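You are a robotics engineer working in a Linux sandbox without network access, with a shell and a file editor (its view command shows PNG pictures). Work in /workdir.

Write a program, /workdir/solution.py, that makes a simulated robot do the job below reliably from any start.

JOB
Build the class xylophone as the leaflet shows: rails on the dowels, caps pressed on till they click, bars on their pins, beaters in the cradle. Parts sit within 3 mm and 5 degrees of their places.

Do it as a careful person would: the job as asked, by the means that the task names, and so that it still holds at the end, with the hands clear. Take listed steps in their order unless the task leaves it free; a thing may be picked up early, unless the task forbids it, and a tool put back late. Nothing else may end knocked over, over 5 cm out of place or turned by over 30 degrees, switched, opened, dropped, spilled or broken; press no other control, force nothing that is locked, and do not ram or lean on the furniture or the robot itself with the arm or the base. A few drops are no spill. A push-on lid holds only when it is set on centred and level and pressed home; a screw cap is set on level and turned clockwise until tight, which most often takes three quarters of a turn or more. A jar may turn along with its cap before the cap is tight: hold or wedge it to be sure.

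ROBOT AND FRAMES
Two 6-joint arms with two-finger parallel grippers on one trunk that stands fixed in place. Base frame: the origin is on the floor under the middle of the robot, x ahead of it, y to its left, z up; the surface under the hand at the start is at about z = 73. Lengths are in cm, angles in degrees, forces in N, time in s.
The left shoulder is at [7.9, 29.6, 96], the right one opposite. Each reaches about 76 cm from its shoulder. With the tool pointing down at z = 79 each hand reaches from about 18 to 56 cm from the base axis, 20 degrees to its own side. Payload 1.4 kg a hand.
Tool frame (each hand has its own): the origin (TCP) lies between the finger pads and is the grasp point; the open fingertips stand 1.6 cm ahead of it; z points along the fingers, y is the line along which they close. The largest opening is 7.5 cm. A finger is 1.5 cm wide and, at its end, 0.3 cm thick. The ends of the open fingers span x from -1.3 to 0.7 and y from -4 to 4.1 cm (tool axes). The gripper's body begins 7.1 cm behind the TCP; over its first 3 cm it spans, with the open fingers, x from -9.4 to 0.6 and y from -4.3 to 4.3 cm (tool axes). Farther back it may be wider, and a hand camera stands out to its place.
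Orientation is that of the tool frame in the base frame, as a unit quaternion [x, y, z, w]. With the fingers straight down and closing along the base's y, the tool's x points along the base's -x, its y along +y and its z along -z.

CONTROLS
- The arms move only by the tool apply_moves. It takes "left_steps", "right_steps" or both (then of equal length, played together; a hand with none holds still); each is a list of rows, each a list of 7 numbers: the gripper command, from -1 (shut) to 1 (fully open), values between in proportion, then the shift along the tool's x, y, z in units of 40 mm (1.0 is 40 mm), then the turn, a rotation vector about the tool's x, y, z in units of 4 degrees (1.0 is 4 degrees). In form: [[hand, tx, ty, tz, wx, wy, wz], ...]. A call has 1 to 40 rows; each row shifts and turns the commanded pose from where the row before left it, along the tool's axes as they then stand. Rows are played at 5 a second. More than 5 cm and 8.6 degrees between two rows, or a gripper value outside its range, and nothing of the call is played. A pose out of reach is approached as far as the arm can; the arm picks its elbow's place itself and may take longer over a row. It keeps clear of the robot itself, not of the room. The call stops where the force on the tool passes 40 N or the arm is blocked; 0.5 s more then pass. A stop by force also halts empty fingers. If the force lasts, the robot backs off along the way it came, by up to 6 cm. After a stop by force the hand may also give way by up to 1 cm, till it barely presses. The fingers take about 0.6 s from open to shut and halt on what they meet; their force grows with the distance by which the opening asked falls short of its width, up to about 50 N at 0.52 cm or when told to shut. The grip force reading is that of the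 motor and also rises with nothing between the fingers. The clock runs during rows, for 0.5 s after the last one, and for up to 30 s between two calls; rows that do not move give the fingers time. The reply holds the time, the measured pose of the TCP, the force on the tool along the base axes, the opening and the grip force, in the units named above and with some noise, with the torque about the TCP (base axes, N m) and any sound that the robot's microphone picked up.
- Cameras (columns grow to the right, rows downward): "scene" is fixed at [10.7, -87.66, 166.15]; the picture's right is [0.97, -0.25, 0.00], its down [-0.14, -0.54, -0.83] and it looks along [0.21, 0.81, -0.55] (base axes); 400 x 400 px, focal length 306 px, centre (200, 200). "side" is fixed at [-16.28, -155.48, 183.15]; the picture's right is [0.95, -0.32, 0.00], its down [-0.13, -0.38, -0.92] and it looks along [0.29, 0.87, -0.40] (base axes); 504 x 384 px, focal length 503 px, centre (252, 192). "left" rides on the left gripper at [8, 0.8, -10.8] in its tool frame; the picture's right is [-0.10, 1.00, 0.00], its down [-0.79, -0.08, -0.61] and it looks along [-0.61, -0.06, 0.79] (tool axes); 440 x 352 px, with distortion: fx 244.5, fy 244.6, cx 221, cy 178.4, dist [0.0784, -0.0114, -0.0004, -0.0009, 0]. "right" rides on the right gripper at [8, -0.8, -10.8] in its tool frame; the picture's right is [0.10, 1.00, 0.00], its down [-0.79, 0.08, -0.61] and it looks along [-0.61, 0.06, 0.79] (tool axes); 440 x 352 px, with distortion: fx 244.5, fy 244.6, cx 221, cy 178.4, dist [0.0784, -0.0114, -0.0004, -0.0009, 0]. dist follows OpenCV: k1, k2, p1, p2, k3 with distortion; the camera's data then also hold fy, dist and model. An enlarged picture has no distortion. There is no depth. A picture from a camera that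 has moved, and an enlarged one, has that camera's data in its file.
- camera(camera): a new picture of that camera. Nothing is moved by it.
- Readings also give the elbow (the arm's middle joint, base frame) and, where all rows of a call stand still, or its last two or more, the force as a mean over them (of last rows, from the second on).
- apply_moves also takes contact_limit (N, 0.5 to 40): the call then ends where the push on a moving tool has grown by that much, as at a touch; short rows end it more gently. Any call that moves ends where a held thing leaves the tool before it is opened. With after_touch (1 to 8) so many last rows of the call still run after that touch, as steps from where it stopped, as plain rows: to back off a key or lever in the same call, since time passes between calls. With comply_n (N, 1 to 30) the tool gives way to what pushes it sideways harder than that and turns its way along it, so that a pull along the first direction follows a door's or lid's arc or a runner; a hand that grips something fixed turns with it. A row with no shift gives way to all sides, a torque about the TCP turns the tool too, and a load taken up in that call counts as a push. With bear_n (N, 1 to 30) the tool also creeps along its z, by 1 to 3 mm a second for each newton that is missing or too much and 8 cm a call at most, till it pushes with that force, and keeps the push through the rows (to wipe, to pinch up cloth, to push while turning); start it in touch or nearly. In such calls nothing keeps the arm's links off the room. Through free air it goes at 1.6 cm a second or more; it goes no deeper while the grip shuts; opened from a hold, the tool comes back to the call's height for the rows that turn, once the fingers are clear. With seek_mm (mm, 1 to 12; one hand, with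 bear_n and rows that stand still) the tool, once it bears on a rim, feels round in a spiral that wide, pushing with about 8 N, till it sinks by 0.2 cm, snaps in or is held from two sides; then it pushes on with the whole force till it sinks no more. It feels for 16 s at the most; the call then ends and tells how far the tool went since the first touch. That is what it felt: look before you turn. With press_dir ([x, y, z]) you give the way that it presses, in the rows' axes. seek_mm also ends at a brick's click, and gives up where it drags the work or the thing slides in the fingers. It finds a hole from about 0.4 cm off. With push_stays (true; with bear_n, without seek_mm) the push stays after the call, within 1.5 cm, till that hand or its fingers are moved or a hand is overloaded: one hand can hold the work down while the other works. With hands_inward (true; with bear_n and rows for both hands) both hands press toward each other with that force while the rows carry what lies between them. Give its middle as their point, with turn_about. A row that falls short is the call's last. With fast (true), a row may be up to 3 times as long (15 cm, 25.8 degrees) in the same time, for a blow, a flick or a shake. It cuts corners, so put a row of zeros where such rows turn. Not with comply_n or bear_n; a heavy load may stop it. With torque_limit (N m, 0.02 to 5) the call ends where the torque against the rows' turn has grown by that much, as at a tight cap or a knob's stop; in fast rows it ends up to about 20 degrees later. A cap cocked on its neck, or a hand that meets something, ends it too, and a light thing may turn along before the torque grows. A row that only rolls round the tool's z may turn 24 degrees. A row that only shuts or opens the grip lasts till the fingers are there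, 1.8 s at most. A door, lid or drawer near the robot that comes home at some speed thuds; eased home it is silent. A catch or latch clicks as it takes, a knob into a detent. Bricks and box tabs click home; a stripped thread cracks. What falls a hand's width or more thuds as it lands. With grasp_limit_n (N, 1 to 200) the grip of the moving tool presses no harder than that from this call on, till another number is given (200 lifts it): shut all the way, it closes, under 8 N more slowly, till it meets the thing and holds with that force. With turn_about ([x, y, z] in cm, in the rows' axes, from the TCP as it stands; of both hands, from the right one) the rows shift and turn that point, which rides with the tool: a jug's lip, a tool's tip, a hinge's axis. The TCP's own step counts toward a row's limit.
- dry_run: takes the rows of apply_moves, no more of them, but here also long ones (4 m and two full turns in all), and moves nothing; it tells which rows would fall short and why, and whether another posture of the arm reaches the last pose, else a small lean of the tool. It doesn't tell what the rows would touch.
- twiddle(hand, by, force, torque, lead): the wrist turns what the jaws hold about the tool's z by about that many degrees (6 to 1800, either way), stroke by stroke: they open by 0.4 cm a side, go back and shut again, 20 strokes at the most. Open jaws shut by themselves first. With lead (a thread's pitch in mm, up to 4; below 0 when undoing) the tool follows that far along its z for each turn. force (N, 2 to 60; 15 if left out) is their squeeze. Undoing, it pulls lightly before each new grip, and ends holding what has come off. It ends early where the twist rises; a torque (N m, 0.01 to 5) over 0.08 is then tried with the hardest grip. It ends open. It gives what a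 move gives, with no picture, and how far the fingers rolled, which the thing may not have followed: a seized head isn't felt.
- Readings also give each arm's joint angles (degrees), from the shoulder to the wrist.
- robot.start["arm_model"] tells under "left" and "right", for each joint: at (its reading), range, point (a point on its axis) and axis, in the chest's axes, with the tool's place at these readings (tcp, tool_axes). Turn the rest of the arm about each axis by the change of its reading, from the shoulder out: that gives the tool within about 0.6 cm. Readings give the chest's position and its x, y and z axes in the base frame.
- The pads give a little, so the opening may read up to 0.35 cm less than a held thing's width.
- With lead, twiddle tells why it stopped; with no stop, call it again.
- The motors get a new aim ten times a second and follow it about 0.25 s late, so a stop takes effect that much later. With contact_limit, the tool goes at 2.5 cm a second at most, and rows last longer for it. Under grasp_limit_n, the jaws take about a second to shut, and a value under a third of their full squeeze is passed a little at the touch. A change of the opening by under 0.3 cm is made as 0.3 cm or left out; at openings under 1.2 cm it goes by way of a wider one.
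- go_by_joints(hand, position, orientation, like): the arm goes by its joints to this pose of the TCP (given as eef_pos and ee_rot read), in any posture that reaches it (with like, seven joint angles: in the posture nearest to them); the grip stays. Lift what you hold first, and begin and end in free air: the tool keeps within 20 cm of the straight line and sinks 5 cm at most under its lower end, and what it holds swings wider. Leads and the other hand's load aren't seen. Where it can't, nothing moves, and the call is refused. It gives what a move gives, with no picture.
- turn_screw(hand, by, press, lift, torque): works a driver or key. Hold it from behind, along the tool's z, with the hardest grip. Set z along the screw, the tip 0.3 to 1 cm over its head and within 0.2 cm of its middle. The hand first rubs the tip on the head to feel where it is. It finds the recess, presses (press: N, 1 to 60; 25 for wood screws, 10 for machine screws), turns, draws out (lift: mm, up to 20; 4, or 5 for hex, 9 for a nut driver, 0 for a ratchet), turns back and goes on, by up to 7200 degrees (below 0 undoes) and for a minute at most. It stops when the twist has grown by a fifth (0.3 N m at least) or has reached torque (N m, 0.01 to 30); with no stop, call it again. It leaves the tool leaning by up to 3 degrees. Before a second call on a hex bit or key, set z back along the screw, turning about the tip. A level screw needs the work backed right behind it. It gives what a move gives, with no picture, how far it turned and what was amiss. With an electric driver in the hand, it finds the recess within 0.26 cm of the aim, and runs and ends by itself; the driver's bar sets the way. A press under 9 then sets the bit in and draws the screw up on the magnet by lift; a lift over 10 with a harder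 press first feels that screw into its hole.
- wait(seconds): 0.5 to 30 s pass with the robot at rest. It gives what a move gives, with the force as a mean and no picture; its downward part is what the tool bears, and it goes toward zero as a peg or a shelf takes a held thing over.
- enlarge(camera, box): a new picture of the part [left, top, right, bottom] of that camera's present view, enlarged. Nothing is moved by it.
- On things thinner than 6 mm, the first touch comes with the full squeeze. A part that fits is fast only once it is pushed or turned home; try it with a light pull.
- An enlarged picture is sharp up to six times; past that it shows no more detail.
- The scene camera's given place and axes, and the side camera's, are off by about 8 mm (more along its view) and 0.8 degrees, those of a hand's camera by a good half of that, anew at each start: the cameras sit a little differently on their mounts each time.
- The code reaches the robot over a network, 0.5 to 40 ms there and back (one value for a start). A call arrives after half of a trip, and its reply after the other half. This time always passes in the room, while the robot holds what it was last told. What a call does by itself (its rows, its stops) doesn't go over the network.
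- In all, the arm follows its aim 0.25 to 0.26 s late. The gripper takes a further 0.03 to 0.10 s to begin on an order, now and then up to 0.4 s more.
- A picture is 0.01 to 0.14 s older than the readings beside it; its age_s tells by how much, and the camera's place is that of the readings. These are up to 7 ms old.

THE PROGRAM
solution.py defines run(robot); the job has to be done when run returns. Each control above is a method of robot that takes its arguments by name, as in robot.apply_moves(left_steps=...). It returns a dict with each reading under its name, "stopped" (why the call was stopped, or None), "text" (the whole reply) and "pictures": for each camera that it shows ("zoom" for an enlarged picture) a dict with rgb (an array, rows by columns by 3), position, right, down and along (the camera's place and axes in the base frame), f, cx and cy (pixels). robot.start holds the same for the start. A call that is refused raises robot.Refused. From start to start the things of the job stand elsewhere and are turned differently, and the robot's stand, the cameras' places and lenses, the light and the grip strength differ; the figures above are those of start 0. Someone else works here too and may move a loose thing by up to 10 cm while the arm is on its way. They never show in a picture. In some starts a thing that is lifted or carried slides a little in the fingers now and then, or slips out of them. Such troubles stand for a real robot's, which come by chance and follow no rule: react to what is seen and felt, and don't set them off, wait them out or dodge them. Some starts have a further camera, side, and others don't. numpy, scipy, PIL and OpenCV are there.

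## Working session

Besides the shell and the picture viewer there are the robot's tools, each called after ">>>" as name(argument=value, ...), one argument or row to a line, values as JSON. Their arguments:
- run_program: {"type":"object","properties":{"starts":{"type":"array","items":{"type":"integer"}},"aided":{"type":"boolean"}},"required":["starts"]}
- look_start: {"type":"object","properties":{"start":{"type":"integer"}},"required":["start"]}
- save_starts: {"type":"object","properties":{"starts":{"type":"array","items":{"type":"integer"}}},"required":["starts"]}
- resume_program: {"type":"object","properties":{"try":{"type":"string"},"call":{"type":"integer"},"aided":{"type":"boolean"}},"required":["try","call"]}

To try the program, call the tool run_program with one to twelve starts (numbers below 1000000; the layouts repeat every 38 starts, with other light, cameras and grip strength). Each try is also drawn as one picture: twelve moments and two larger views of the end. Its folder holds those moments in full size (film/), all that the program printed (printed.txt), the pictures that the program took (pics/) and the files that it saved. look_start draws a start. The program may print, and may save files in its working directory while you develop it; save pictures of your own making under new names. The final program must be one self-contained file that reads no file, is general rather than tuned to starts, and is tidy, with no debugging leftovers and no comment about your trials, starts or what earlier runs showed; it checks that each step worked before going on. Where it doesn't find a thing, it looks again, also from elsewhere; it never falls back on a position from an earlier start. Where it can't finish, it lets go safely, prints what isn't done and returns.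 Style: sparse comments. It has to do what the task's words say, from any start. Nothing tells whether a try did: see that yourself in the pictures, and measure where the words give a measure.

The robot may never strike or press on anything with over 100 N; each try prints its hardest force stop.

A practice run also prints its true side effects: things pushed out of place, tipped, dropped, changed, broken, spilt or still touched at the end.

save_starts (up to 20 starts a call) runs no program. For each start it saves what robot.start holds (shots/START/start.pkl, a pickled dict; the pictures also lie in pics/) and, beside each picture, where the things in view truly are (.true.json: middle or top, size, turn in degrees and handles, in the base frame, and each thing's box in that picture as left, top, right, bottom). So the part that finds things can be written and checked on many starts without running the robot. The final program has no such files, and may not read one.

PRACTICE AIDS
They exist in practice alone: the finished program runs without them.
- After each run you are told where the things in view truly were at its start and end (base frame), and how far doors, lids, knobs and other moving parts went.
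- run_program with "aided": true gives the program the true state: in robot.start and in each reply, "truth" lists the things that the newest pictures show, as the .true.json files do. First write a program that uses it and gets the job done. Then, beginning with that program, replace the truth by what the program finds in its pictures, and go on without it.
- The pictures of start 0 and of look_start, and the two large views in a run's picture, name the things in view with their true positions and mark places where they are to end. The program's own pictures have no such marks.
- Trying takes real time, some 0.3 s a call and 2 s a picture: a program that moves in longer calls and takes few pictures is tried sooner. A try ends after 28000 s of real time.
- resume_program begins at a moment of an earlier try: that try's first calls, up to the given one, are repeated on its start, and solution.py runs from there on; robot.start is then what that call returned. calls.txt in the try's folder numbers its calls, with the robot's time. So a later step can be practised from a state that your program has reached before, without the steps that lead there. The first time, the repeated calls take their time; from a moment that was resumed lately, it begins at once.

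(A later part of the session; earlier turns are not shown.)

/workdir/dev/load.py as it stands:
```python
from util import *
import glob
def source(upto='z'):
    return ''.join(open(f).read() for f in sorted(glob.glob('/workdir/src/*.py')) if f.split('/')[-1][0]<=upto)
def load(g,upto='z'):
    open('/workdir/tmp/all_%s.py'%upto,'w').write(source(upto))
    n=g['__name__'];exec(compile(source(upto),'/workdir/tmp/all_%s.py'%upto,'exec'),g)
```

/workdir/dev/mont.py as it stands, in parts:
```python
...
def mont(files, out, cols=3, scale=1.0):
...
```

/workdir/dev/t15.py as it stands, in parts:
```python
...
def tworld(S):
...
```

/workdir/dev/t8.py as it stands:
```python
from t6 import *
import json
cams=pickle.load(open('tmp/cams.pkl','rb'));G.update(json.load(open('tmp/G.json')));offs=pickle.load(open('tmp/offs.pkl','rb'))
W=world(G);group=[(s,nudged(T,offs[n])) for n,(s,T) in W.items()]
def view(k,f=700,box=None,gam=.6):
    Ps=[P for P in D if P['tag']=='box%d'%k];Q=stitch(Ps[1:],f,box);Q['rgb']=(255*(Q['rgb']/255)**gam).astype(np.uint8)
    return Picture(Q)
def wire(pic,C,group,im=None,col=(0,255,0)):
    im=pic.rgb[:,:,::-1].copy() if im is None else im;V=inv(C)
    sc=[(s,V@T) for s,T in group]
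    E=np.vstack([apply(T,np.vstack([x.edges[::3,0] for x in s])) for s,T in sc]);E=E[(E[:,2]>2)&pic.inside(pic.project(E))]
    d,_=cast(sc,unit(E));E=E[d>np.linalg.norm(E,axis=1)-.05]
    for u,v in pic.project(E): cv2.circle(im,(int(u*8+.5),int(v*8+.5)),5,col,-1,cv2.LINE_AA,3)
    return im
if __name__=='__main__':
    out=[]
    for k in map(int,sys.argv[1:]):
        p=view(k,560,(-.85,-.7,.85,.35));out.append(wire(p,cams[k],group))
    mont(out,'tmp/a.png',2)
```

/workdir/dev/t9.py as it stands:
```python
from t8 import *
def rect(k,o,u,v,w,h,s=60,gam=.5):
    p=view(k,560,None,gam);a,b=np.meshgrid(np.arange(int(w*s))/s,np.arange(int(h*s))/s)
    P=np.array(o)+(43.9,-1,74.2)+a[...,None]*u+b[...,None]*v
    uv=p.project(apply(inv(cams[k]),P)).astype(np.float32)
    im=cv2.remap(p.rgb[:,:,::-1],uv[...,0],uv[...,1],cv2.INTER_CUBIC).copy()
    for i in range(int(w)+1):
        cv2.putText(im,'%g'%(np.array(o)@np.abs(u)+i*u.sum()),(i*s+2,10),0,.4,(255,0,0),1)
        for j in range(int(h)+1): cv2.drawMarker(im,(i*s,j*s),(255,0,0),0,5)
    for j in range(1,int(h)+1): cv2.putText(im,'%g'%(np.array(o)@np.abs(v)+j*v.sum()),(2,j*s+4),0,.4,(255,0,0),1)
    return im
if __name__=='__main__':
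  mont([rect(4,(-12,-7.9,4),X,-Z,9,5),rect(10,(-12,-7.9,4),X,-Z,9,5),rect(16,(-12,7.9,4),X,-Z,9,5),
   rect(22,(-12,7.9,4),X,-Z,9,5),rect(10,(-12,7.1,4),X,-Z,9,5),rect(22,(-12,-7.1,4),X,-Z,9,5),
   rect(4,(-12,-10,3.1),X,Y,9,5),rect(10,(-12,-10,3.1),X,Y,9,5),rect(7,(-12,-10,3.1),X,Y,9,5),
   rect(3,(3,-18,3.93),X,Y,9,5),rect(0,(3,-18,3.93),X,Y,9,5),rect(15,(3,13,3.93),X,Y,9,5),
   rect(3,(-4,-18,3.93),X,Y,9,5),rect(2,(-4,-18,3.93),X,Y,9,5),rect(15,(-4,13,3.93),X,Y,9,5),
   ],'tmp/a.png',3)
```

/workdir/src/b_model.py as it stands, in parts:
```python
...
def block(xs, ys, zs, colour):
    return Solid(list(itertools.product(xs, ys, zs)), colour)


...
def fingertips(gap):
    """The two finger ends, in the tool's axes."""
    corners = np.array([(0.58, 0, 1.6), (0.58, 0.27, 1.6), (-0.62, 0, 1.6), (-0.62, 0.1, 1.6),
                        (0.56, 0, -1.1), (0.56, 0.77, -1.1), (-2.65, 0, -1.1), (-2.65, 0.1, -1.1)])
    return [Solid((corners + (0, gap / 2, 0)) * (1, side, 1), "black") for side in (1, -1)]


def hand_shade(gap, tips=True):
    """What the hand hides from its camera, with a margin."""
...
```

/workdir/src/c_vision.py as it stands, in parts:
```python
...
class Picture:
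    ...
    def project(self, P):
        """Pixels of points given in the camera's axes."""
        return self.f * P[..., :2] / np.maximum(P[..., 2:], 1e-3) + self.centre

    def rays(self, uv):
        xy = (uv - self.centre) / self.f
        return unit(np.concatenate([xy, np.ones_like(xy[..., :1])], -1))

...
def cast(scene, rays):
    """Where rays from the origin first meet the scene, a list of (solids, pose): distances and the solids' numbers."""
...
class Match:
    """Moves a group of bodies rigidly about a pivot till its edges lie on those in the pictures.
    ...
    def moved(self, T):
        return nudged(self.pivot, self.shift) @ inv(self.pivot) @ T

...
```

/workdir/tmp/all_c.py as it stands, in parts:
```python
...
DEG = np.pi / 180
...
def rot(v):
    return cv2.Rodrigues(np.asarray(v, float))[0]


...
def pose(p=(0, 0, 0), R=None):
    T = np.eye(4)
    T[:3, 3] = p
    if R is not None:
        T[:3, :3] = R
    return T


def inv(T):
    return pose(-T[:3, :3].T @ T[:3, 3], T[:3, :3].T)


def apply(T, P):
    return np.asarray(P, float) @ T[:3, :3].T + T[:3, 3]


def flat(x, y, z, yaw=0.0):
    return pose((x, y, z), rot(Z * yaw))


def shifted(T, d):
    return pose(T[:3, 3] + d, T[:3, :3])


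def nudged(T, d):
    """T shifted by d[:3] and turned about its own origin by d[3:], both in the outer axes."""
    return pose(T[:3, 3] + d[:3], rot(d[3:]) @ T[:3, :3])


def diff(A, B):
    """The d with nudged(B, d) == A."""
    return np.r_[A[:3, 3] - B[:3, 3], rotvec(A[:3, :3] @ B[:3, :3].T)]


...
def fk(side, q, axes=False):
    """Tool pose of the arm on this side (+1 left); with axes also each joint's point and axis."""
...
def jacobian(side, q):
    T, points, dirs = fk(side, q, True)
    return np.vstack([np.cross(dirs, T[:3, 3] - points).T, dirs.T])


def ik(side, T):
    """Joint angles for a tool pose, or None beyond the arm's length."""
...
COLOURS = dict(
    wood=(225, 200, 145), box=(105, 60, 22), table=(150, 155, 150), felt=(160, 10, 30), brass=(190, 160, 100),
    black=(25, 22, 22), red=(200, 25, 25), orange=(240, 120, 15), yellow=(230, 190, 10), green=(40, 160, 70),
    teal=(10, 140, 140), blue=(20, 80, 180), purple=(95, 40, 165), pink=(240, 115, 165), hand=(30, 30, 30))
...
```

View /workdir/tmp/a.png

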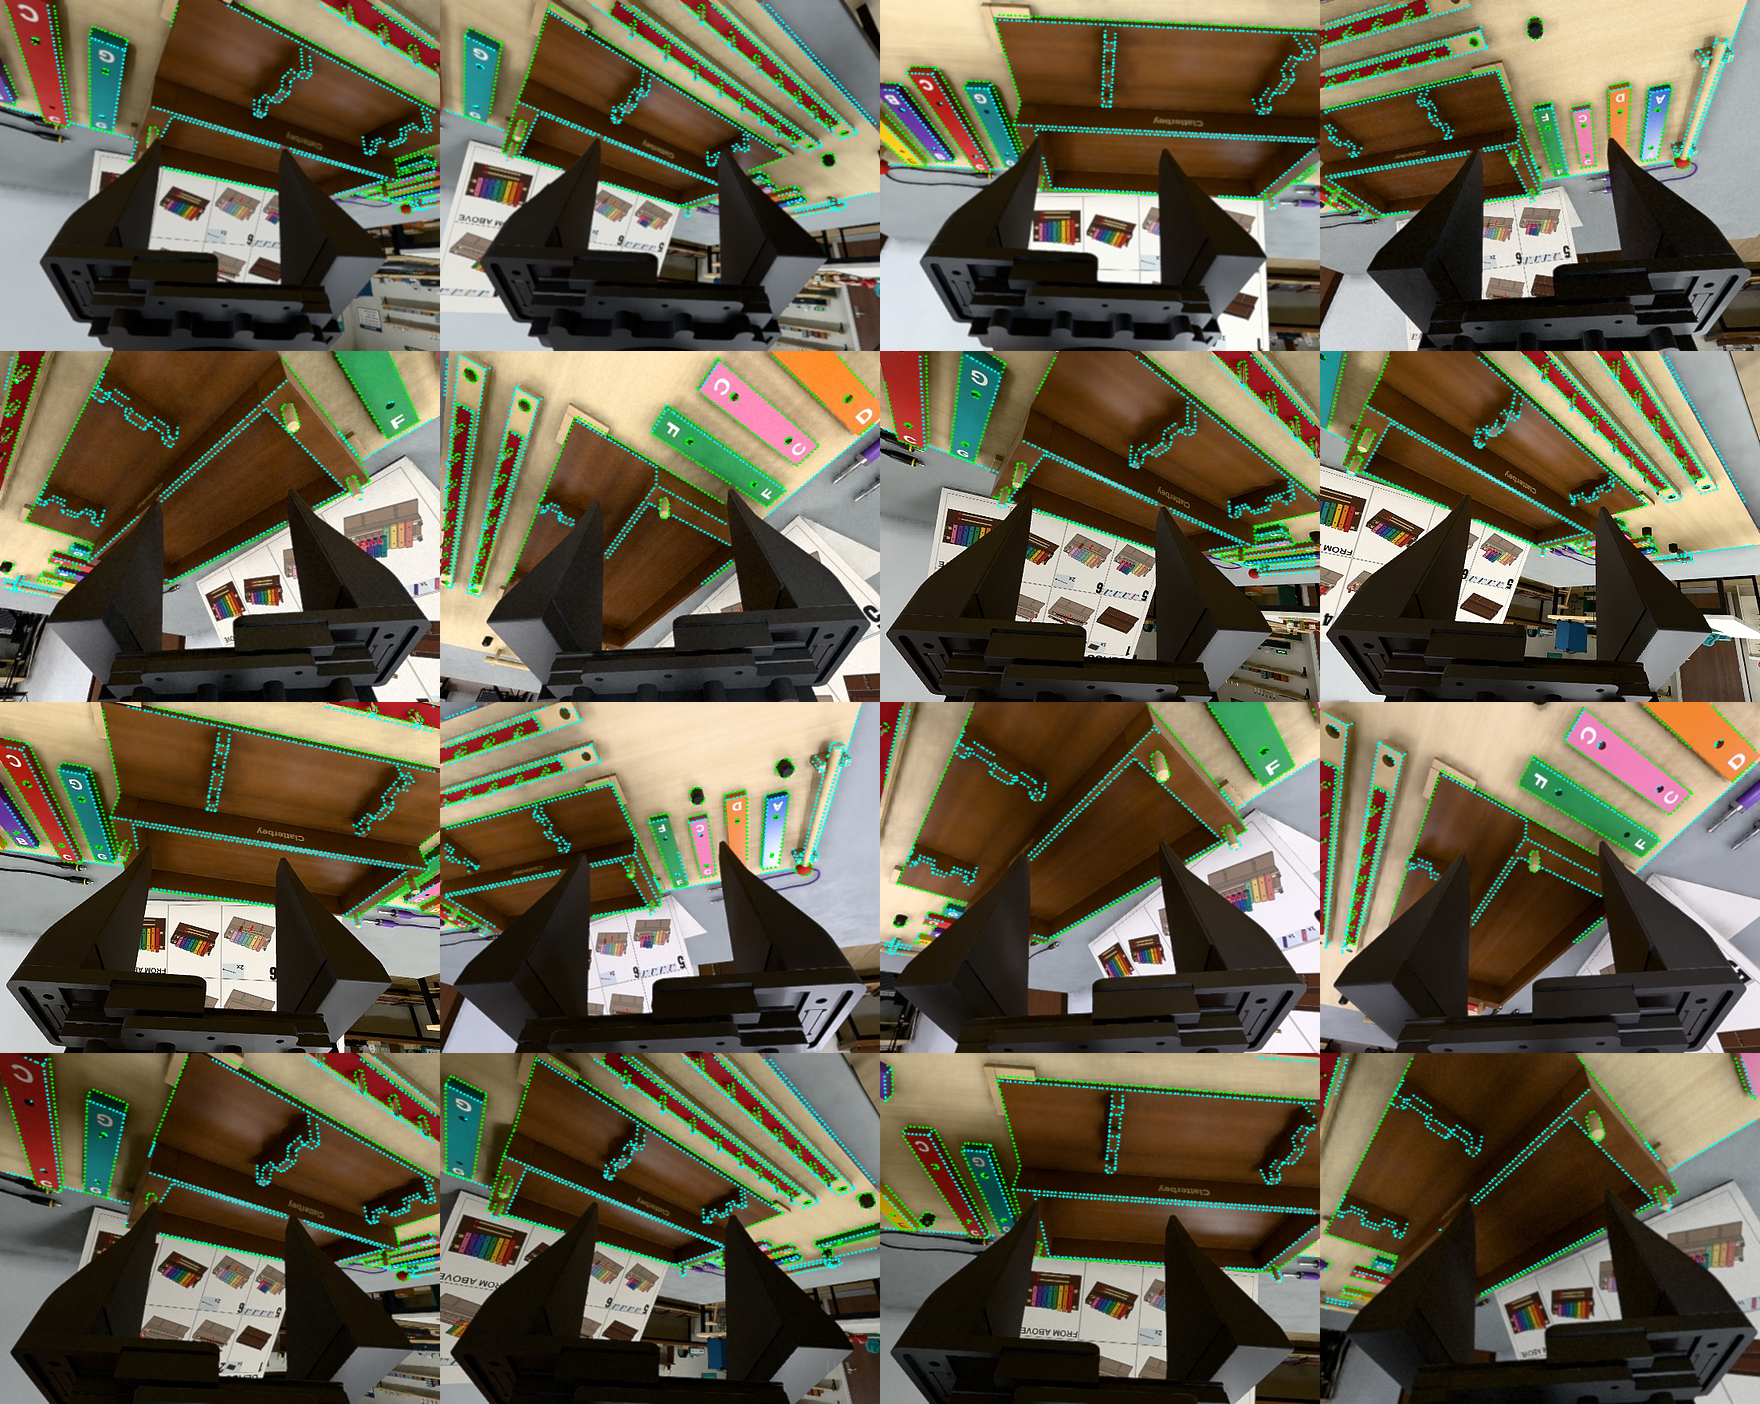

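```bash
cd /workdir; cat > dev/t16.py <<'E'
from load import *
load(globals(),'a')
from scipy.optimize import least_squares
res=pickle.load(open('tmp/res.pkl','rb'))
for (d,h),L in res.items():
    side=1 if h=='left' else -1
    B=[l for l in L if l['tag'][:4]=='back'];q0=ik(side,B[0]['cmd']);t0=np.mean([ik(side,l['true']) for l in B],0)
    if d[-2:]!='39':
      for l in B: print(l['tag'],'read',((ik(side,l['read'])-q0)/DEG).round(2),'true-read',((ik(side,l['true'])-t0-ik(side,l['read'])+q0)/DEG).round(2))
def grav(side,q):
    T,p,a=fk(side,q,True);cs=[(p[1]+p[2])/2,(p[2]+p[3])/2,p[4],apply(T,(-3,0,-9))];ms=[1.4,1.0,.6,.9];first=[1,2,3,5]
    return np.array([sum(m*np.cross(c-p[j],-Z)@a[j] for c,m,f in zip(cs,ms,first) if f>=j) for j in range(6)])/10
for (d,h),L in res.items():
    side=1 if h=='left' else -1;L=[l for l in L if l['tag']=='pose'];n=len(L)
    for l in L: l['q']=ik(side,l['read']);l['g']=grav(side,l['q'])
    for mode in ('j','jt','jtg','jtgb','jtgbh'):
        def f(x):
            r=[]
            for i,l in enumerate(L):
                q=l['q']+x[:6]+('g' in mode)*x[6:12]*l['g']+np.eye(6)[0]*x[24+i]
                T=nudged(fk(side,q),np.r_[x[12:15]*('t' in mode),0,0,0]);T=pose((0,0,0),rot(x[15:18]*('b' in mode)))@shifted(T,-np.array([40,0,80]));T=shifted(T,[40,0,80])
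                if 'h' in mode: T=T@nudged(np.eye(4),x[18:24])
                e=diff(T,l['true']);r.append(np.r_[e[:3],e[3:]*20])
            return np.r_[np.ravel(r),.05*x/np.r_[[3*DEG]*6,[.3*DEG]*6,[2]*3,[1*DEG]*3,[.1]*3,[.4*DEG]*3,[.15*DEG]*n]]
        s=least_squares(f,np.zeros(24+n));r=s.fun[:6*n].reshape(-1,6);x=s.x
        print(d[-2:],h[0],mode.ljust(6),'rms',r[:,:3].std(0).round(2),(r[:,3:].std(0)/20/DEG).round(2),'j',(x[:6]/DEG).round(1),'g',(x[7:12]/DEG).round(2),'t',x[12:15].round(1),'b',(x[15:18]/DEG).round(1),'h',x[18:21].round(2),(x[21:24]/DEG).round(1),'bl %.2f'%(x[24:].std()/DEG))
E
python3 dev/t16.py
```

```text
back0+1 read [ -0.47 -12.13  11.46  -8.58   7.02  12.98] true-read [  0.8   12.74 -11.66   8.51  -6.85 -13.16]
back0-1 read [ -1.07 -13.13  12.16  -8.74   6.57  13.09] true-read [  0.41  12.64 -11.61   8.48  -6.93 -13.17]
back1+1 read [ -0.8  -11.91  11.68  -8.69   6.72  13.12] true-read [  0.46  12.7  -11.55   8.44  -6.9  -13.17]
back1-1 read [ -0.62 -13.48  11.8   -8.54   7.17  13.1 ] true-read [  0.76  12.59 -11.58   8.5   -6.82 -13.13]
back2+1 read [ -0.67 -12.37  12.34  -8.59   6.5   13.5 ] true-read [  0.8   12.67 -11.61   8.51  -6.88 -13.06]
back2-1 read [ -0.65 -12.68  11.13  -8.53   7.12  12.9 ] true-read [  0.73  12.57 -11.52   8.42  -6.82 -13.13]
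back3+1 read [ -0.63 -12.69  11.29  -7.87   6.64  13.53] true-read [  0.7   12.65 -11.62   8.5   -6.89 -13.1 ]
back3-1 read [ -0.65 -12.72  11.54  -8.89   7.25  12.98] true-read [  0.69  12.66 -11.66   8.53  -6.86 -13.15]
back4+1 read [ -0.55 -12.73  11.49  -8.17   7.34  13.08] true-read [  0.59  12.68 -11.62   8.53  -6.84 -13.13]
back4-1 read [ -0.7  -12.68  11.52  -8.53   6.52  13.05] true-read [  0.77  12.65 -11.67   8.57  -6.88 -13.07]
back5+1 read [ -0.6  -12.71  11.53  -8.52   6.82  13.48] true-read [  0.66  12.68 -11.66   8.56  -6.89 -13.1 ]
back5-1 read [ -0.6  -12.69  11.44  -8.4    6.82  12.71] true-read [  0.66  12.69 -11.61   8.48  -6.89 -13.16]
back0+1 read [ -5.49  11.94 -15.55   9.76  -3.63   5.95] true-read [  6.03 -12.21  15.36  -9.68   3.26  -6.32]
back0-1 read [ -6.12  12.02 -14.83   9.63  -3.21   6.43] true-read [  5.62 -12.26  15.43  -9.69   3.28  -6.3 ]
back1+1 read [ -5.91  13.13 -15.01   9.93  -3.42   6.35] true-read [  5.72 -12.15  15.44  -9.75   3.27  -6.26]
back1-1 read [ -5.86  11.75 -15.21   9.64  -3.08   6.39] true-read [  5.68 -12.29  15.45  -9.7    3.3   -6.36]
back2+1 read [ -5.79  11.95 -14.96   9.72  -3.35   6.31] true-read [  5.84 -12.29  15.51  -9.73   3.31  -6.27]
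back2-1 read [ -5.79  12.29 -16.07   9.84  -3.09   6.31] true-read [  5.82 -12.27  15.54  -9.83   3.3   -6.31]
back3+1 read [ -5.85  12.34 -15.79  10.16  -3.34   6.28] true-read [  5.9  -12.31  15.55  -9.76   3.34  -6.28]
back3-1 read [ -5.85  12.32 -15.7    9.07  -3.21   6.28] true-read [  5.89 -12.25  15.48  -9.72   3.35  -6.31]
back4+1 read [ -5.87  12.32 -15.67   9.86  -2.85   6.3 ] true-read [  5.91 -12.23  15.42  -9.67   3.4   -6.35]
back4-1 read [ -5.75  12.32 -15.6    9.69  -3.58   6.29] true-read [  5.8  -12.26  15.46  -9.73   3.25  -6.35]
back5+1 read [ -5.81  12.32 -15.67   9.74  -3.46   6.93] true-read [  5.83 -12.28  15.59  -9.83   3.26  -6.28]
back5-1 read [ -5.79  12.29 -15.56   9.72  -3.34   5.91] true-read [  5.82 -12.19  15.39  -9.65   3.25  -6.36]
back0+1 read [  2.86  13.   -23.37  15.46  -2.19   9.26] true-read [ -2.45 -13.03  22.6  -14.91   2.06  -9.6 ]
back0-1 read [  2.37  12.78 -21.42  14.33  -1.98   9.7 ] true-read [ -2.8  -13.02  22.61 -14.88   2.14  -9.59]
back1+1 read [  2.54  13.57 -22.49  14.89  -2.33   9.66] true-read [ -2.75 -13.03  22.72 -15.     2.02  -9.57]
back1-1 read [  2.53  11.85 -22.96  14.84  -1.71   9.65] true-read [ -2.74 -13.06  22.61 -14.92   2.09  -9.63]
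back2+1 read [  2.75  12.24 -21.93  14.92  -2.29   9.68] true-read [ -2.68 -13.02  22.56 -14.9    2.05  -9.61]
back2-1 read [  2.65  13.34 -23.25  15.22  -1.74   9.64] true-read [ -2.6  -12.97  22.56 -14.88   2.11  -9.61]
back3+1 read [  2.74  13.27 -22.66  15.23  -2.29   9.67] true-read [ -2.67 -13.05  22.68 -14.98   2.06  -9.6 ]
back3-1 read [  2.67  13.25 -22.67  14.44  -1.92   9.64] true-read [ -2.63 -12.96  22.55 -14.92   2.11  -9.62]
back4+1 read [  2.74  13.25 -22.67  15.3   -1.56   9.67] true-read [ -2.68 -13.03  22.66 -14.97   2.16  -9.61]
back4-1 read [  2.71  13.23 -22.53  14.54  -2.48   9.7 ] true-read [ -2.65 -13.01  22.64 -14.97   2.01  -9.65]
back5+1 read [  2.6   13.27 -22.89  15.08  -2.28   9.74] true-read [ -2.54 -13.06  22.77 -15.07   2.1   -9.5 ]
back5-1 read [  2.7   13.19 -22.7   15.05  -2.13   9.23] true-read [ -2.65 -13.    22.57 -14.9    2.01  -9.66]
back0+1 read [ 0.22  0.06  0.39 -0.14 -0.14 -0.14] true-read [ 0.3   0.3  -0.23 -0.08  0.15 -0.09]
back0-1 read [-0.13 -0.06  0.75 -0.36 -0.11  0.06] true-read [-0.03  0.29 -0.28 -0.01  0.13 -0.1 ]
back1+1 read [-0.09  0.77  0.39  0.04 -0.14  0.09] true-read [ 0.01  0.26 -0.15 -0.11  0.17 -0.12]
back1-1 read [-0.15 -0.93 -0.07  0.08 -0.1   0.04] true-read [ 0.06  0.15 -0.09 -0.17  0.11 -0.12]
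back2+1 read [-0.06 -0.37  0.59  0.18 -0.1   0.06] true-read [-0.01  0.33 -0.35  0.05  0.15 -0.1 ]
back2-1 read [-0.05 -0.35 -0.27  0.21 -0.11  0.07] true-read [-0.03  0.21 -0.14 -0.12  0.14 -0.13]
back3+1 read [-0.04 -0.35  0.21  0.55 -0.08  0.08] true-read [-0.03  0.22 -0.21 -0.04  0.11 -0.14]
back3-1 read [-0.08 -0.37  0.19 -0.35 -0.13  0.06] true-read [ 0.04  0.21 -0.13 -0.17  0.18 -0.11]
back4+1 read [-0.09 -0.32  0.08  0.1   0.28  0.1 ] true-read [ 0.06  0.24 -0.2  -0.06  0.26 -0.13]
back4-1 read [-0.09 -0.32  0.02  0.21 -0.76  0.09] true-read [ 0.09  0.21 -0.15 -0.11  0.11 -0.11]
back5+1 read [ 0.05 -0.29 -0.04  0.27 -0.2   0.88] true-read [-0.03  0.18 -0.08 -0.16  0.09 -0.07]
back5-1 read [ 0.05 -0.33  0.02  0.24 -0.14 -0.02] true-read [ 0.02  0.24 -0.23 -0.04  0.12 -0.17]
44 r j      rms [0.05 0.08 0.09] [0.18 0.12 0.15] j [ 0.1  0.3 -0.1  0.6  1.7  1.8] g [0. 0. 0. 0. 0.] t [-0. -0.  0.] b [ 0. -0. -0.] h [-0. -0. -0.] [ 0. -0.  0.] bl 0.18
44 r jt     rms [0.04 0.05 0.08] [0.18 0.14 0.09] j [0.3 0.  0.7 0.2 1.8 2. ] g [-0. -0. -0.  0.  0.] t [0.3 0.  0.2] b [ 0.  0. -0.] h [ 0. -0. -0.] [-0. -0.  0.] bl 0.12
44 r jtg    rms [0.04 0.03 0.07] [0.16 0.16 0.08] j [ 0.3 -0.5  0.9  0.6  1.8  2. ] g [ 0.04 -0.09  0.49  0.1  -0.04] t [ 0.3  0.1 -0. ] b [-0.  0. -0.] h [0. 0. 0.] [-0. -0. -0.] bl 0.11
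44 r jtgb   rms [0.03 0.03 0.03] [0.14 0.13 0.04] j [ 0.3 -0.2  0.7  0.5  1.4  2.1] g [ 0.02 -0.04  0.34  0.4  -0.03] t [ 0.4 -0.   0. ] b [-0.3 -0.3  0.1] h [0. 0. 0.] [ 0. -0.  0.] bl 0.11
44 r jtgbh  rms [0.03 0.03 0.04] [0.09 0.12 0.03] j [ 0.3 -0.   0.9  0.5  1.4  2.1] g [ 0.02 -0.07  0.29  0.25 -0.01] t [ 0.5 -0.   0.2] b [-0.2 -0.7  0.1] h [-0.01  0.   -0.08] [-0.1  0.3  0. ] bl 0.11
44 l j      rms [0.07 0.07 0.12] [0.3  0.26 0.08] j [ 0.5  0.2 -0.   0.5  0.8  0.3] g [ 0. -0.  0. -0.  0.] t [ 0. -0.  0.] b [ 0. -0. -0.] h [ 0. -0.  0.] [ 0.  0. -0.] bl 0.13
44 l jt     rms [0.07 0.07 0.11] [0.31 0.27 0.09] j [0.4 0.3 0.1 0.2 0.8 0.3] g [ 0.  0.  0.  0. -0.] t [-0.   0.1  0.1] b [-0.  0.  0.] h [-0. -0. -0.] [ 0. -0. -0.] bl 0.14
44 l jtg    rms [0.05 0.04 0.09] [0.3  0.26 0.08] j [ 0.2 -0.7 -0.8  0.4  0.8  0.1] g [ 0.09  0.22  0.32 -0.28  0.01] t [0.1 0.1 0. ] b [-0. -0.  0.] h [ 0. -0.  0.] [-0.  0.  0.] bl 0.12
44 l jtgb   rms [0.03 0.03 0.04] [0.1  0.18 0.05] j [ 0.4  0.4 -0.5  0.6  1.5  0.1] g [0.03 0.11 0.45 0.35 0.01] t [0.4 0.2 0.3] b [ 0.4 -1.  -0. ] h [0. 0. 0.] [ 0. -0. -0.] bl 0.13
44 l jtgbh  rms [0.03 0.03 0.03] [0.1  0.13 0.04] j [ 0.4  0.5 -0.2  0.5  1.5  0.1] g [0.04 0.06 0.5  0.32 0.01] t [0.4 0.2 0.4] b [ 0.2 -1.1 -0. ] h [-0.03  0.03 -0.06] [-0.2  0.1 -0. ] bl 0.12
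47 r j      rms [0.14 0.07 0.1 ] [0.28 0.29 0.13] j [ 0.7 -0.3  0.1 -0.6  0.3 -5.8] g [ 0. -0. -0. -0.  0.] t [-0.  0.  0.] b [ 0. -0.  0.] h [-0. -0. -0.] [ 0.  0. -0.] bl 0.17
47 r jt     rms [0.06 0.01 0.07] [0.19 0.15 0.07] j [-0.5  0.2  0.3 -1.3  0.1 -7. ] g [-0.  0. -0.  0. -0.] t [-0.3  0.7  0.4] b [ 0.  0. -0.] h [-0.  0.  0.] [-0.  0. -0.] bl 0.11
47 r jtg    rms [0.04 0.01 0.06] [0.17 0.13 0.07] j [-0.4 -0.  -0.9 -0.8  0.1 -6.9] g [0.02 0.17 0.31 0.22 0.01] t [-0.3  0.7  0.2] b [ 0. -0. -0.] h [ 0.  0. -0.] [0. 0. 0.] bl 0.11
47 r jtgb   rms [0.04 0.01 0.05] [0.17 0.12 0.07] j [-0.3  0.2 -1.  -0.9 -0.  -6.9] g [0.02 0.18 0.26 0.3  0.01] t [-0.2  0.6  0.2] b [-0.1 -0.1 -0.1] h [-0.  0.  0.] [ 0. -0.  0.] bl 0.11
47 r jtgbh  rms [0.04 0.01 0.05] [0.09 0.12 0.08] j [-0.3  0.4 -0.9 -1.  -0.  -6.8] g [0.03 0.17 0.26 0.12 0.  ] t [-0.1  0.6  0.5] b [-0.  -0.7 -0.1] h [-0.   -0.03  0.01] [-0.1  0.4 -0.1] bl 0.11
47 l j      rms [0.05 0.06 0.09] [0.17 0.18 0.09] j [0.1 0.1 0.1 0.4 0.  1.4] g [ 0. -0.  0.  0. -0.] t [ 0. -0.  0.] b [ 0.  0. -0.] h [-0. -0.  0.] [ 0. -0. -0.] bl 0.12
47 l jt     rms [0.06 0.06 0.08] [0.17 0.17 0.1 ] j [0.2 0.3 0.4 0.  0.  1.5] g [ 0. -0. -0.  0.  0.] t [-0.1 -0.1  0.2] b [ 0. -0. -0.] h [-0. -0. -0.] [ 0.  0. -0.] bl 0.11
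47 l jtg    rms [0.04 0.04 0.08] [0.17 0.14 0.09] j [ 0.1 -0.6 -0.8  0.1  0.   1.4] g [ 0.05  0.26  0.19  0.08 -0.  ] t [ 0.1 -0.1  0.1] b [ 0. -0. -0.] h [-0. -0.  0.] [-0.  0. -0.] bl 0.10
47 l jtgb   rms [0.04 0.03 0.03] [0.13 0.1  0.04] j [ 0.2 -0.3  0.1  0.2  0.6  1.3] g [ 0.03  0.07  0.33  0.18 -0.  ] t [0.2 0.1 0. ] b [ 0.5 -0.5 -0. ] h [-0.  0.  0.] [-0.  0.  0.] bl 0.09
47 l jtgbh  rms [0.04 0.03 0.03] [0.08 0.09 0.04] j [0.2 0.  0.1 0.1 0.6 1.3] g [ 0.03  0.09  0.31  0.1  -0.  ] t [0.3 0.1 0.3] b [ 0.2 -0.8 -0. ] h [-0.04  0.01 -0.02] [-0.   0.3  0. ] bl 0.09
39 r j      rms [0.17 0.09 0.19] [0.29 0.12 0.21] j [-0.   1.4 -1.8  2.5  0.4  0. ] g [ 0. -0. -0.  0. -0.] t [ 0. -0. -0.] b [-0. -0.  0.] h [-0. -0.  0.] [-0. -0.  0.] bl 0.28
39 r jt     rms [0.05 0.03 0.06] [0.29 0.14 0.08] j [ 0.1 -0.   0.9  1.4  0.4  0.2] g [-0.  0. -0.  0. -0.] t [ 0.9 -0.1  0.3] b [ 0. -0. -0.] h [ 0. -0. -0.] [ 0.  0. -0.] bl 0.12
39 r jtg    rms [0.04 0.03 0.06] [0.27 0.14 0.08] j [ 0.2 -0.2  0.6  1.8  0.4  0.3] g [ 0.01 -0.02  0.43  0.56 -0.  ] t [ 0.9 -0.1  0.1] b [-0. -0.  0.] h [0. 0. 0.] [ 0.  0. -0.] bl 0.12
39 r jtgb   rms [0.04 0.02 0.04] [0.27 0.13 0.06] j [-0.  -0.1  0.2  1.6  0.2  0.3] g [-0.    0.09  0.27  0.54 -0.  ] t [ 0.8 -0.1 -0. ] b [-0.3  0.2  0.1] h [ 0.  0. -0.] [-0.  0.  0.] bl 0.12
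39 r jtgbh  rms [0.03 0.02 0.05] [0.09 0.1  0.05] j [-0.1  0.2  0.7  1.4  0.2  0.2] g [ 0.02  0.01  0.26  0.23 -0.  ] t [ 0.9 -0.1  0.2] b [-0.3 -0.7  0.1] h [ 0.04 -0.03 -0.08] [-0.3  0.6  0. ] bl 0.11
39 l j      rms [0.14 0.15 0.19] [0.18 0.13 0.23] j [ 0.9  1.6 -1.8  3.1 -0.3 -0.5] g [ 0. -0. -0.  0. -0.] t [ 0. -0.  0.] b [ 0.  0. -0.] h [ 0.  0. -0.] [-0.  0. -0.] bl 0.27
39 l jt     rms [0.08 0.08 0.12] [0.13 0.21 0.15] j [ 0.1  0.5  0.1  2.6 -0.5 -1.3] g [-0. -0.  0.  0.  0.] t [0.9 0.2 0.1] b [-0.  0. -0.] h [0. 0. 0.] [ 0. -0.  0.] bl 0.18
39 l jtg    rms [0.07 0.07 0.11] [0.13 0.22 0.14] j [ 0.  -0.5 -1.6  2.9 -0.5 -1.3] g [ 0.05  0.31  0.24  0.05 -0.01] t [ 1.   0.1 -0.2] b [-0. -0.  0.] h [ 0. -0. -0.] [-0.  0. -0.] bl 0.17
39 l jtgb   rms [0.06 0.05 0.05] [0.09 0.17 0.1 ] j [ 0.2 -0.2 -0.7  3.   0.3 -1.5] g [ 0.03  0.14  0.3   0.19 -0.  ] t [ 1.2  0.3 -0.3] b [ 0.6 -0.5 -0.2] h [-0. -0. -0.] [ 0.  0. -0.] bl 0.14
39 l jtgbh  rms [0.05 0.05 0.05] [0.1  0.15 0.09] j [ 0.2 -0.1 -0.2  3.   0.4 -1.5] g [ 0.04  0.06  0.35  0.12 -0.  ] t [ 1.2  0.3 -0.3] b [ 0.5 -0.7 -0.2] h [ 0.03  0.02 -0.1 ] [-0.2  0.1 -0.1] bl 0.15
```

```bash
cd /workdir; cat > dev/t17.py <<'E'
from load import *
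load(globals(),'a')
for d in ('009_start44','009_start47','009_start39'):
  S=pickle.load(open(f'runs/{d}/survey.pkl','rb'))
  for h,side,M in (('right',-1,S['R']),('left',1,S['L'])):
    A=[];B=[];lost=False;pq=None
    for i,m in enumerate(M):
        qc,q=ik(side,m['cmd']),ik(side,m['T'])
        if np.abs(qc-q).max()>2*DEG:
            print(d,h,i,'LOST cmd',m['cmd'][:3,3],(qc/DEG).round(0),'got',m['T'][:3,3],(q/DEG).round(0),'from',(pq/DEG).round(0),'other',m['r'][('left' if side<0 else 'right')+'_eef_pos'],m['r']['stopped'],[k for k in m['r'] if k not in M[0]['r']]);break
        pq=q
        tau=jacobian(side,q).T@np.r_[np.array(m['r'][h+'_ft_force'])/100,m['r'][h+'_moment']]
        A.append(qc-q);B.append(tau)
    A=np.array(A);B=np.array(B)
    fit=[np.polyfit(A[:,j],B[:,j],1) for j in range(6)]
    print(d,h,len(A),'K',np.array(fit)[:,0].round(1),'off',np.array(fit)[:,1].round(2),'res',np.array([np.std(np.polyval(fit[j],A[:,j])-B[:,j]) for j in range(6)]).round(2),'lag+',(np.percentile(A,90,0)/DEG).round(2),'lag-',(np.percentile(A,10,0)/DEG).round(2))
E
python3 dev/t17.py
```

```text
009_start44 right 18 LOST cmd [ 17.983 -20.514  90.522] [ 49. -45.  60.  51.  19.  36.] got [ 18.16 -19.65  91.48] [ 49. -41.  57.  52.  17.  38.] from [ 46.  42. -25.  72.   1.  66.] other [27.92, 36.04, 96.98] None ['right hand out of reach, approached as far as the arm can']
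009_start44 right 18 K [-28.6  12.3 -86.3  67.    1.9 -11.8] off [-0.07 -0.15  0.05  0.08  0.04 -0.04] res [0.12 0.51 0.82 0.6  0.09 0.07] lag+ [0.18 0.76 0.55 0.45 0.27 0.34] lag- [-0.29 -0.54 -0.75 -0.24 -0.24 -0.54]
009_start44 left 14 LOST cmd [18.412 20.458 91.991] [-45. -45.  57.  52. -14. -27.] got [21.99 19.69 93.34] [-38. -30.  48.  50.  -8.  -8.] from [-15.  15.  19.  49.  10.  50.] other [19.88, -37.11, 93.61] None ['left hand out of reach, approached as far as the arm can']
009_start44 left 14 K [-31.6  10.6 -85.   14.2  -1.8 -11.1] off [ 0.08 -0.22  0.3   0.08 -0.09  0.01] res [0.12 0.3  0.49 0.57 0.11 0.05] lag+ [0.16 0.66 0.74 0.38 0.29 0.36] lag- [-0.29 -0.61 -0.29 -0.73  0.05 -0.36]
009_start47 right 18 LOST cmd [ 22.983 -30.514  90.522] [ -6. -43.  61.  44.  -7. -13.] got [ 25.59 -28.38  93.11] [  0. -30.  49.  47.  -6.  -3.] from [ 31.  36. -14.  67.   1.  52.] other [28.02, 36.19, 96.98] None ['right hand out of reach, approached as far as the arm can']
009_start47 right 18 K [ -14.9   28.2 -149.5   -1.9   -7.9   -5.5] off [-0.08  0.09 -0.13  0.51  0.05 -0.02] res [0.17 0.28 0.67 0.79 0.1  0.06] lag+ [0.26 0.83 0.22 0.76 0.31 0.27] lag- [-0.37 -0.47 -0.73 -0.5  -0.39 -0.56]
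009_start47 left 24 LOST cmd [43.847 -5.785 86.302] [-44.  63. -55.  71. -11. -45.] got [43.43 -5.97 86.77] [-44.  61. -53.  71. -11. -45.] from [-44.  22.   3.  56.  -9. -46.] other [30.29, -32.35, 97.25] None []
009_start47 left 24 K [-42.   47.1 -90.4  26.6  -0.6 -16.1] off [ 0.11  0.04  0.21  0.46 -0.01  0.03] res [0.18 0.34 0.98 0.93 0.12 0.07] lag+ [0.27 0.89 0.62 0.64 0.59 0.49] lag- [-0.13 -0.67 -1.32 -0.51 -0.5  -0.47]
009_start39 right 56 K [-33.2  26.6 -86.4  -5.1   3.3  -5.2] off [0.06 0.07 0.16 0.37 0.01 0.02] res [0.21 0.41 1.11 0.96 0.1  0.08] lag+ [0.46 0.7  0.28 0.54 0.42 0.71] lag- [-0.24 -0.64 -0.7  -0.74 -0.38 -0.46]
009_start39 left 13 LOST cmd [42.408 -1.153 86.236] [-40.  63. -56.  79.  -0.  -1.] got [42.28 -1.24 86.6 ] [-41.  62. -53.  77.  -0.  -1.] from [-52.   1.  29.  36. -17. -32.] other [28.19, -37.9, 94.88] None []
009_start39 left 13 K [  11.7   57.2 -144.   122.2   -6.8   -1.1] off [ 0.16 -0.33 -1.02  0.37 -0.06  0.09] res [0.2  0.55 1.1  1.24 0.08 0.07] lag+ [-0.19  0.88  0.12  0.26  0.45  0.24] lag- [-0.59 -0.27 -0.93 -0.01 -0.47 -0.7 ]
```

```bash
cd /workdir
cat > dev/t18.py <<'E'
from t15 import *
res=pickle.load(open('tmp/res.pkl','rb'));ALL={}
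ims=[]
for d in ('009_start44','009_start47','009_start39'):
    S=pickle.load(open(f'runs/{d}/survey.pkl','rb'));W=tworld(S)+[([block((-30,40),(-60,60),(-3,-1.2),'table')],flat(*S['box'],74.2))]
    for h in ('right','left'):
        Ps=[P for P in S['pics'] if P['hand']==h];P=Ps[3];C0=inv(P['T'])@Picture(P).read
        m=Match([Picture(P)],C0,[(fingertips(P['gap']),np.eye(4))],[],C0[:3,3],np.diag(np.r_[[.45]*3,[.4*DEG]*3]**2),[(hand_shade(P['gap'],False),np.eye(4))])
        he=inv(m.moved(np.eye(4)))@C0;acc={}
        for P,l in zip([P for P in Ps if P['tag']=='pose'],res[d,h]):
            pic=Picture(P);C=l['true']@he;sc=[(s,inv(C)@T) for s,T in W+[(hand_shade(7.5),l['true'])]];so=[s for b,_ in sc for s in b]
            uv=np.stack(np.meshgrid(np.arange(0,440,2),np.arange(0,250,2)),-1);dep,w=cast(sc,pic.rays(uv.reshape(-1,2)*1.));w=w.reshape(uv.shape[:2])
            Pw=apply(C,pic.rays(uv.reshape(-1,2)*1.)*np.minimum(dep,200)[:,None]).reshape(*w.shape,3)
            names=np.array([s.colour+('_hole' if s.rgb[0]<COLOURS[s.colour][0]*.9 else '') for s in so]+['none'])[w];rgb=pic.rgb[uv[...,1],uv[...,0]]
            names[(names=='table')&(Pw[...,0]>S['box'][0]+12)|(names=='table')&(Pw[...,0]<20)]='none'
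            if (names=='wood').sum()<300: continue
            ref=np.median(rgb[names=='wood'],0)
            for n in set(names.ravel()):
                mk=ndimage.binary_erosion(names==n) if n not in('brass',) and 'hole' not in n else names==n
                if mk.sum()>5: acc.setdefault(n,[]).append(np.median(rgb[mk],0)/ref*(225,200,150))
            acc.setdefault('ref',[]).append(ref)
            if len(ims)<6 and P is [P for P in Ps if P['tag']=='pose'][2]:
                a,b=np.meshgrid(np.arange(500)/10-25,np.arange(300)/10)
                ims.append((pic,C,S['box']))
        for n,v in acc.items(): ALL.setdefault(n,[]).append(np.median(v,0))
for n,v in sorted(ALL.items()): print(n.ljust(12),np.median(v,0).round(),'|',*[x.round().astype(int) for x in v])
out=[]
for pic,C,(bx,by) in ims:
    im=cv2.resize(pic.rgb[:,:,::-1],None,fx=1.4,fy=1.4)
    for lean,col in ((20,(0,0,255)),(35,(0,255,0)),(50,(255,0,0))):
        for y in (-15,15):
          for s in range(0,22,1):
            u,v=pic.project(apply(inv(C),[bx+14+s*np.sin(lean*DEG),by+y,73+s*np.cos(lean*DEG)]))*1.4;cv2.circle(im,(int(u),int(v)),2,col,-1)
    for y in range(-15,16):
        u,v=pic.project(apply(inv(C),[bx+14,by+y,73]))*1.4;cv2.circle(im,(int(u),int(v)),2,(0,255,255),-1)
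    out.append(im)
mont(out,'tmp/a.png',3)
E
python3 dev/t18.py
```

```text
black        [35. 29. 17.] | [38 34 27] [40 36 32] [32 27 16] [41 31 17] [23 18 10] [29 28 14]
blue         [ 52.  97. 174.] | [ 53  77 138] [ 57 133 231] [23 43 91] [ 51 118 210] [ 48  72 134] [ 59 122 220]
blue_hole    [ 13.  57. 132.] | [ 2 33 89] [ 17  57 133] [ 13  63 132]
box          [94. 56. 17.] | [94 56 21] [94 55 16] [98 58 18] [86 50 11] [100  58  18] [86 50  9]
brass        [142.  80.  51.] | [149  93  67] [129  69  45] [152  84  55] [133  75  47] [156  98  60] [135  72  44]
felt         [161.  25.  29.] | [165  31  37] [143  16  23] [170  29  33] [155  21  26] [185  29  35] [158  17  24]
green        [ 56. 163.  85.] | [ 41 102  50] [ 70 187 104] [ 55 159  81] [ 67 178  96] [33 78 14] [ 56 168  90]
green_hole   [ 2. 56. 16.] | [ 2 56 10] [ 0 55 16] [21 74 26]
hand         [38. 30. 17.] | [39 35 25] [39 34 26] [39 31 19] [38 30 16] [26 19  7] [29 24 11]
none         [178. 181. 173.] | [173 178 170] [199 197 188] [163 165 156] [185 189 183] [141 145 141] [182 185 177]
orange       [228. 131.  46.] | [194 107  33] [280 166  66] [177  90  20] [262 155  59] [193  98  30] [266 160  59]
orange_hole  [141.  63.   0.] | [122  52   0] [161  74   0]
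pink         [246. 138. 173.] | [157  79  99] [286 162 207] [238 131 162] [255 144 184] [188  85 108] [261 150 190]
pink_hole    [118.  46.  72.] | [101  22  51] [150  55  91] [118  46  72]
purple       [105.  65. 153.] | [121  78 167] [124  76 173] [108  66 151] [ 89  46 126] [102  56 155] [ 97  64 137]
purple_hole  [21.  0. 45.] | [46 19 80] [17  0 42] [21  0 45]
red          [200.  42.  27.] | [212  51  40] [233  44  30] [203  43  28] [192  42  27] [198  38  22] [155  37  24]
red_hole     [102.   4.   1.] | [117   8   3] [172   8   2] [76  0  0] [86  0  0]
ref          [194. 176. 139.] | [200 182 145] [183 162 126] [212 190 148] [210 188 156] [164 148 114] [186 170 132]
table        [152. 157. 152.] | [155 159 154] [149 155 151] [165 164 157] [172 174 169] [147 142 134] [139 135 131]
teal         [ 27. 152. 147.] | [ 39 158 153] [ 32 175 174] [ 29 151 144] [ 23 145 142] [ 25 153 151] [ 23 130 127]
teal_hole    [ 0. 54. 54.] | [ 2 74 73] [ 0 61 63] [ 0 43 41] [ 0 46 45]
wood         [228. 203. 152.] | [229 204 153] [227 203 152] [228 203 152] [227 202 152] [226 203 151] [228 203 152]
wood_hole    [81. 63. 22.] | [104  83  43] [85 68 24] [80 58 20] [73 55 15] [71 49  9] [83 68 26]
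yellow       [202. 160.  15.] | [244 199  38] [198 154  11] [218 178  17] [170 135  14] [205 167   8] [183 147  18]
yellow_hole  [75. 51.  0.] | [102  74   0] [67 41  0] [75 51  0]
```

View /workdir/tmp/a.png

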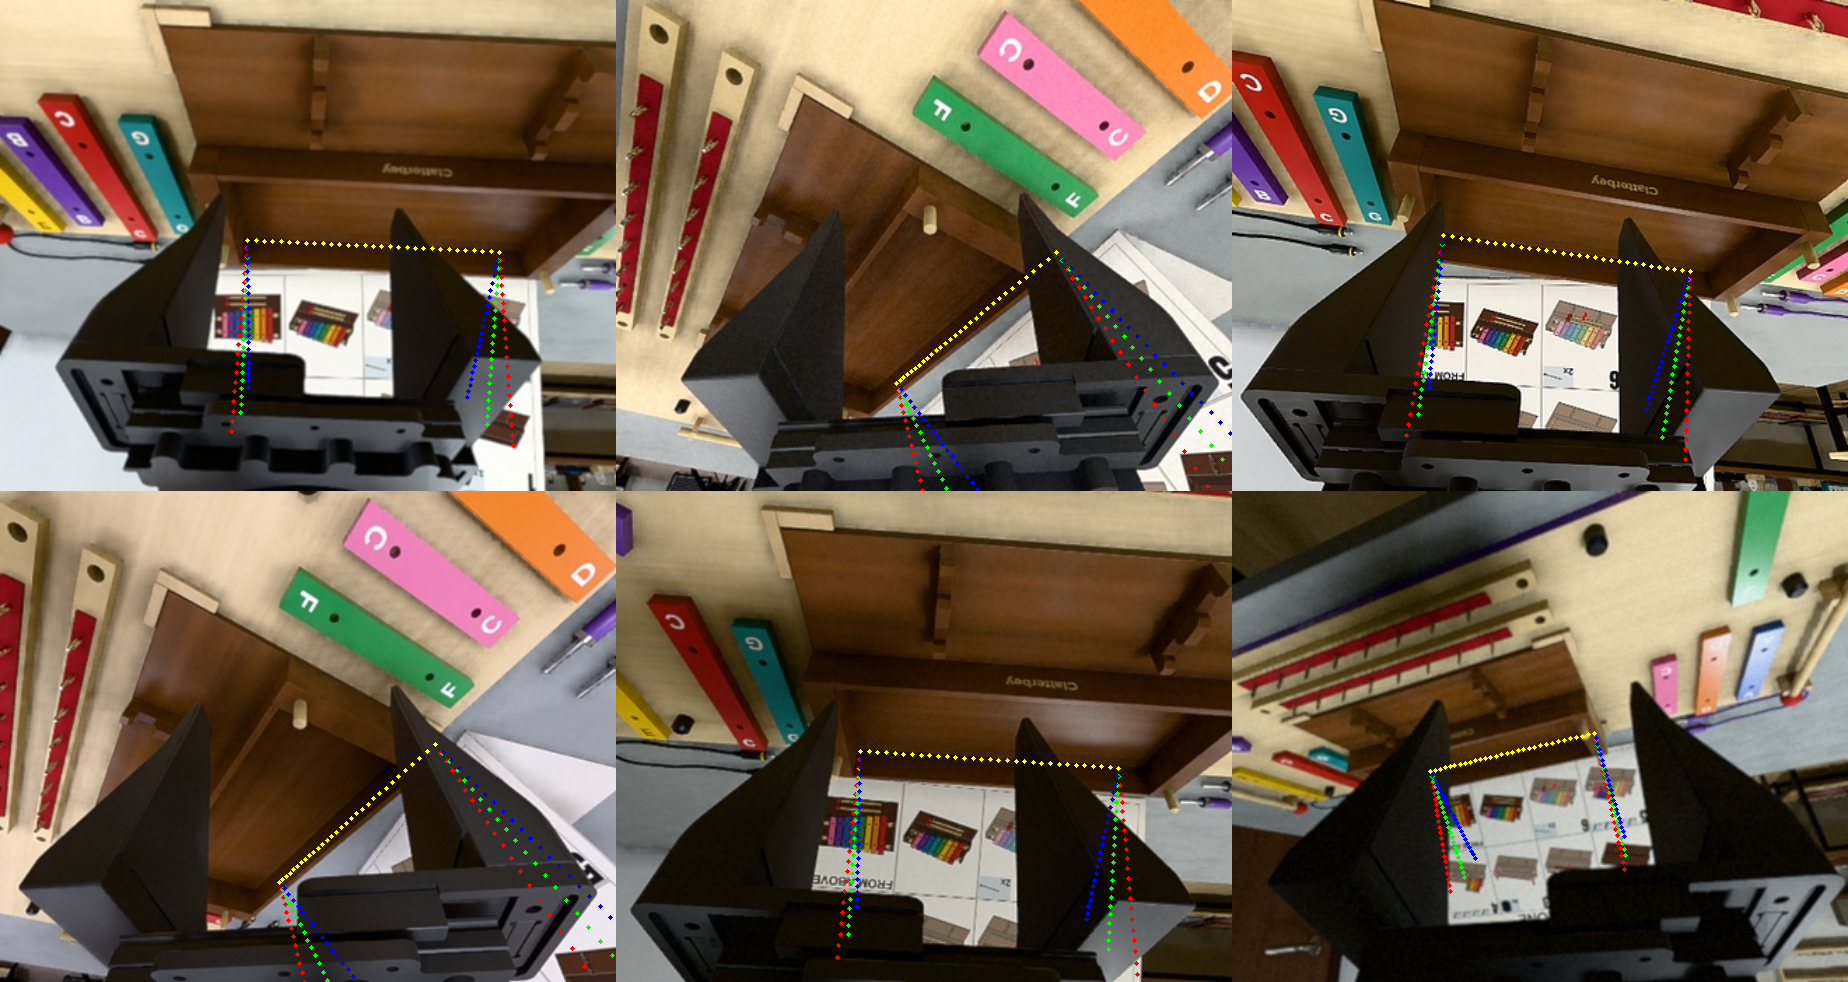

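```bash
cd /workdir; cat > dev/t19.py <<'E'
from t9 import *
def r2(k,o,u,v,w,h,s=14):
    p=Picture([P for P in D if P['tag']=='box%d'%k][0]);a,b=np.meshgrid(np.arange(int(w*s))/s,np.arange(int(h*s))/s)
    P=np.array(o)+(43.9,-1,74.2)+a[...,None]*u+b[...,None]*v
    uv=p.project(apply(inv(cams[k]),P)).astype(np.float32)
    im=cv2.remap(p.rgb[:,:,::-1],uv[...,0],uv[...,1],cv2.INTER_CUBIC).copy()
    for i in range(0,w,5):
        for j in range(0,h,5): cv2.drawMarker(im,(i*s,j*s),(255,0,0),0,7)
    return im
out=[r2(k,(10,-25,-1.2),Y,X,50,15) for k in (0,12)]
for lean in (20,35):
  v=np.array([np.sin(lean*DEG),0,np.cos(lean*DEG)])
  out+=[r2(k,(17.5,-25,-1.2),Y,v,50,30) for k in (1,13)]
mont(out,'tmp/a.png',2)
E
python3 dev/t19.py
```

```text
(no output)
```

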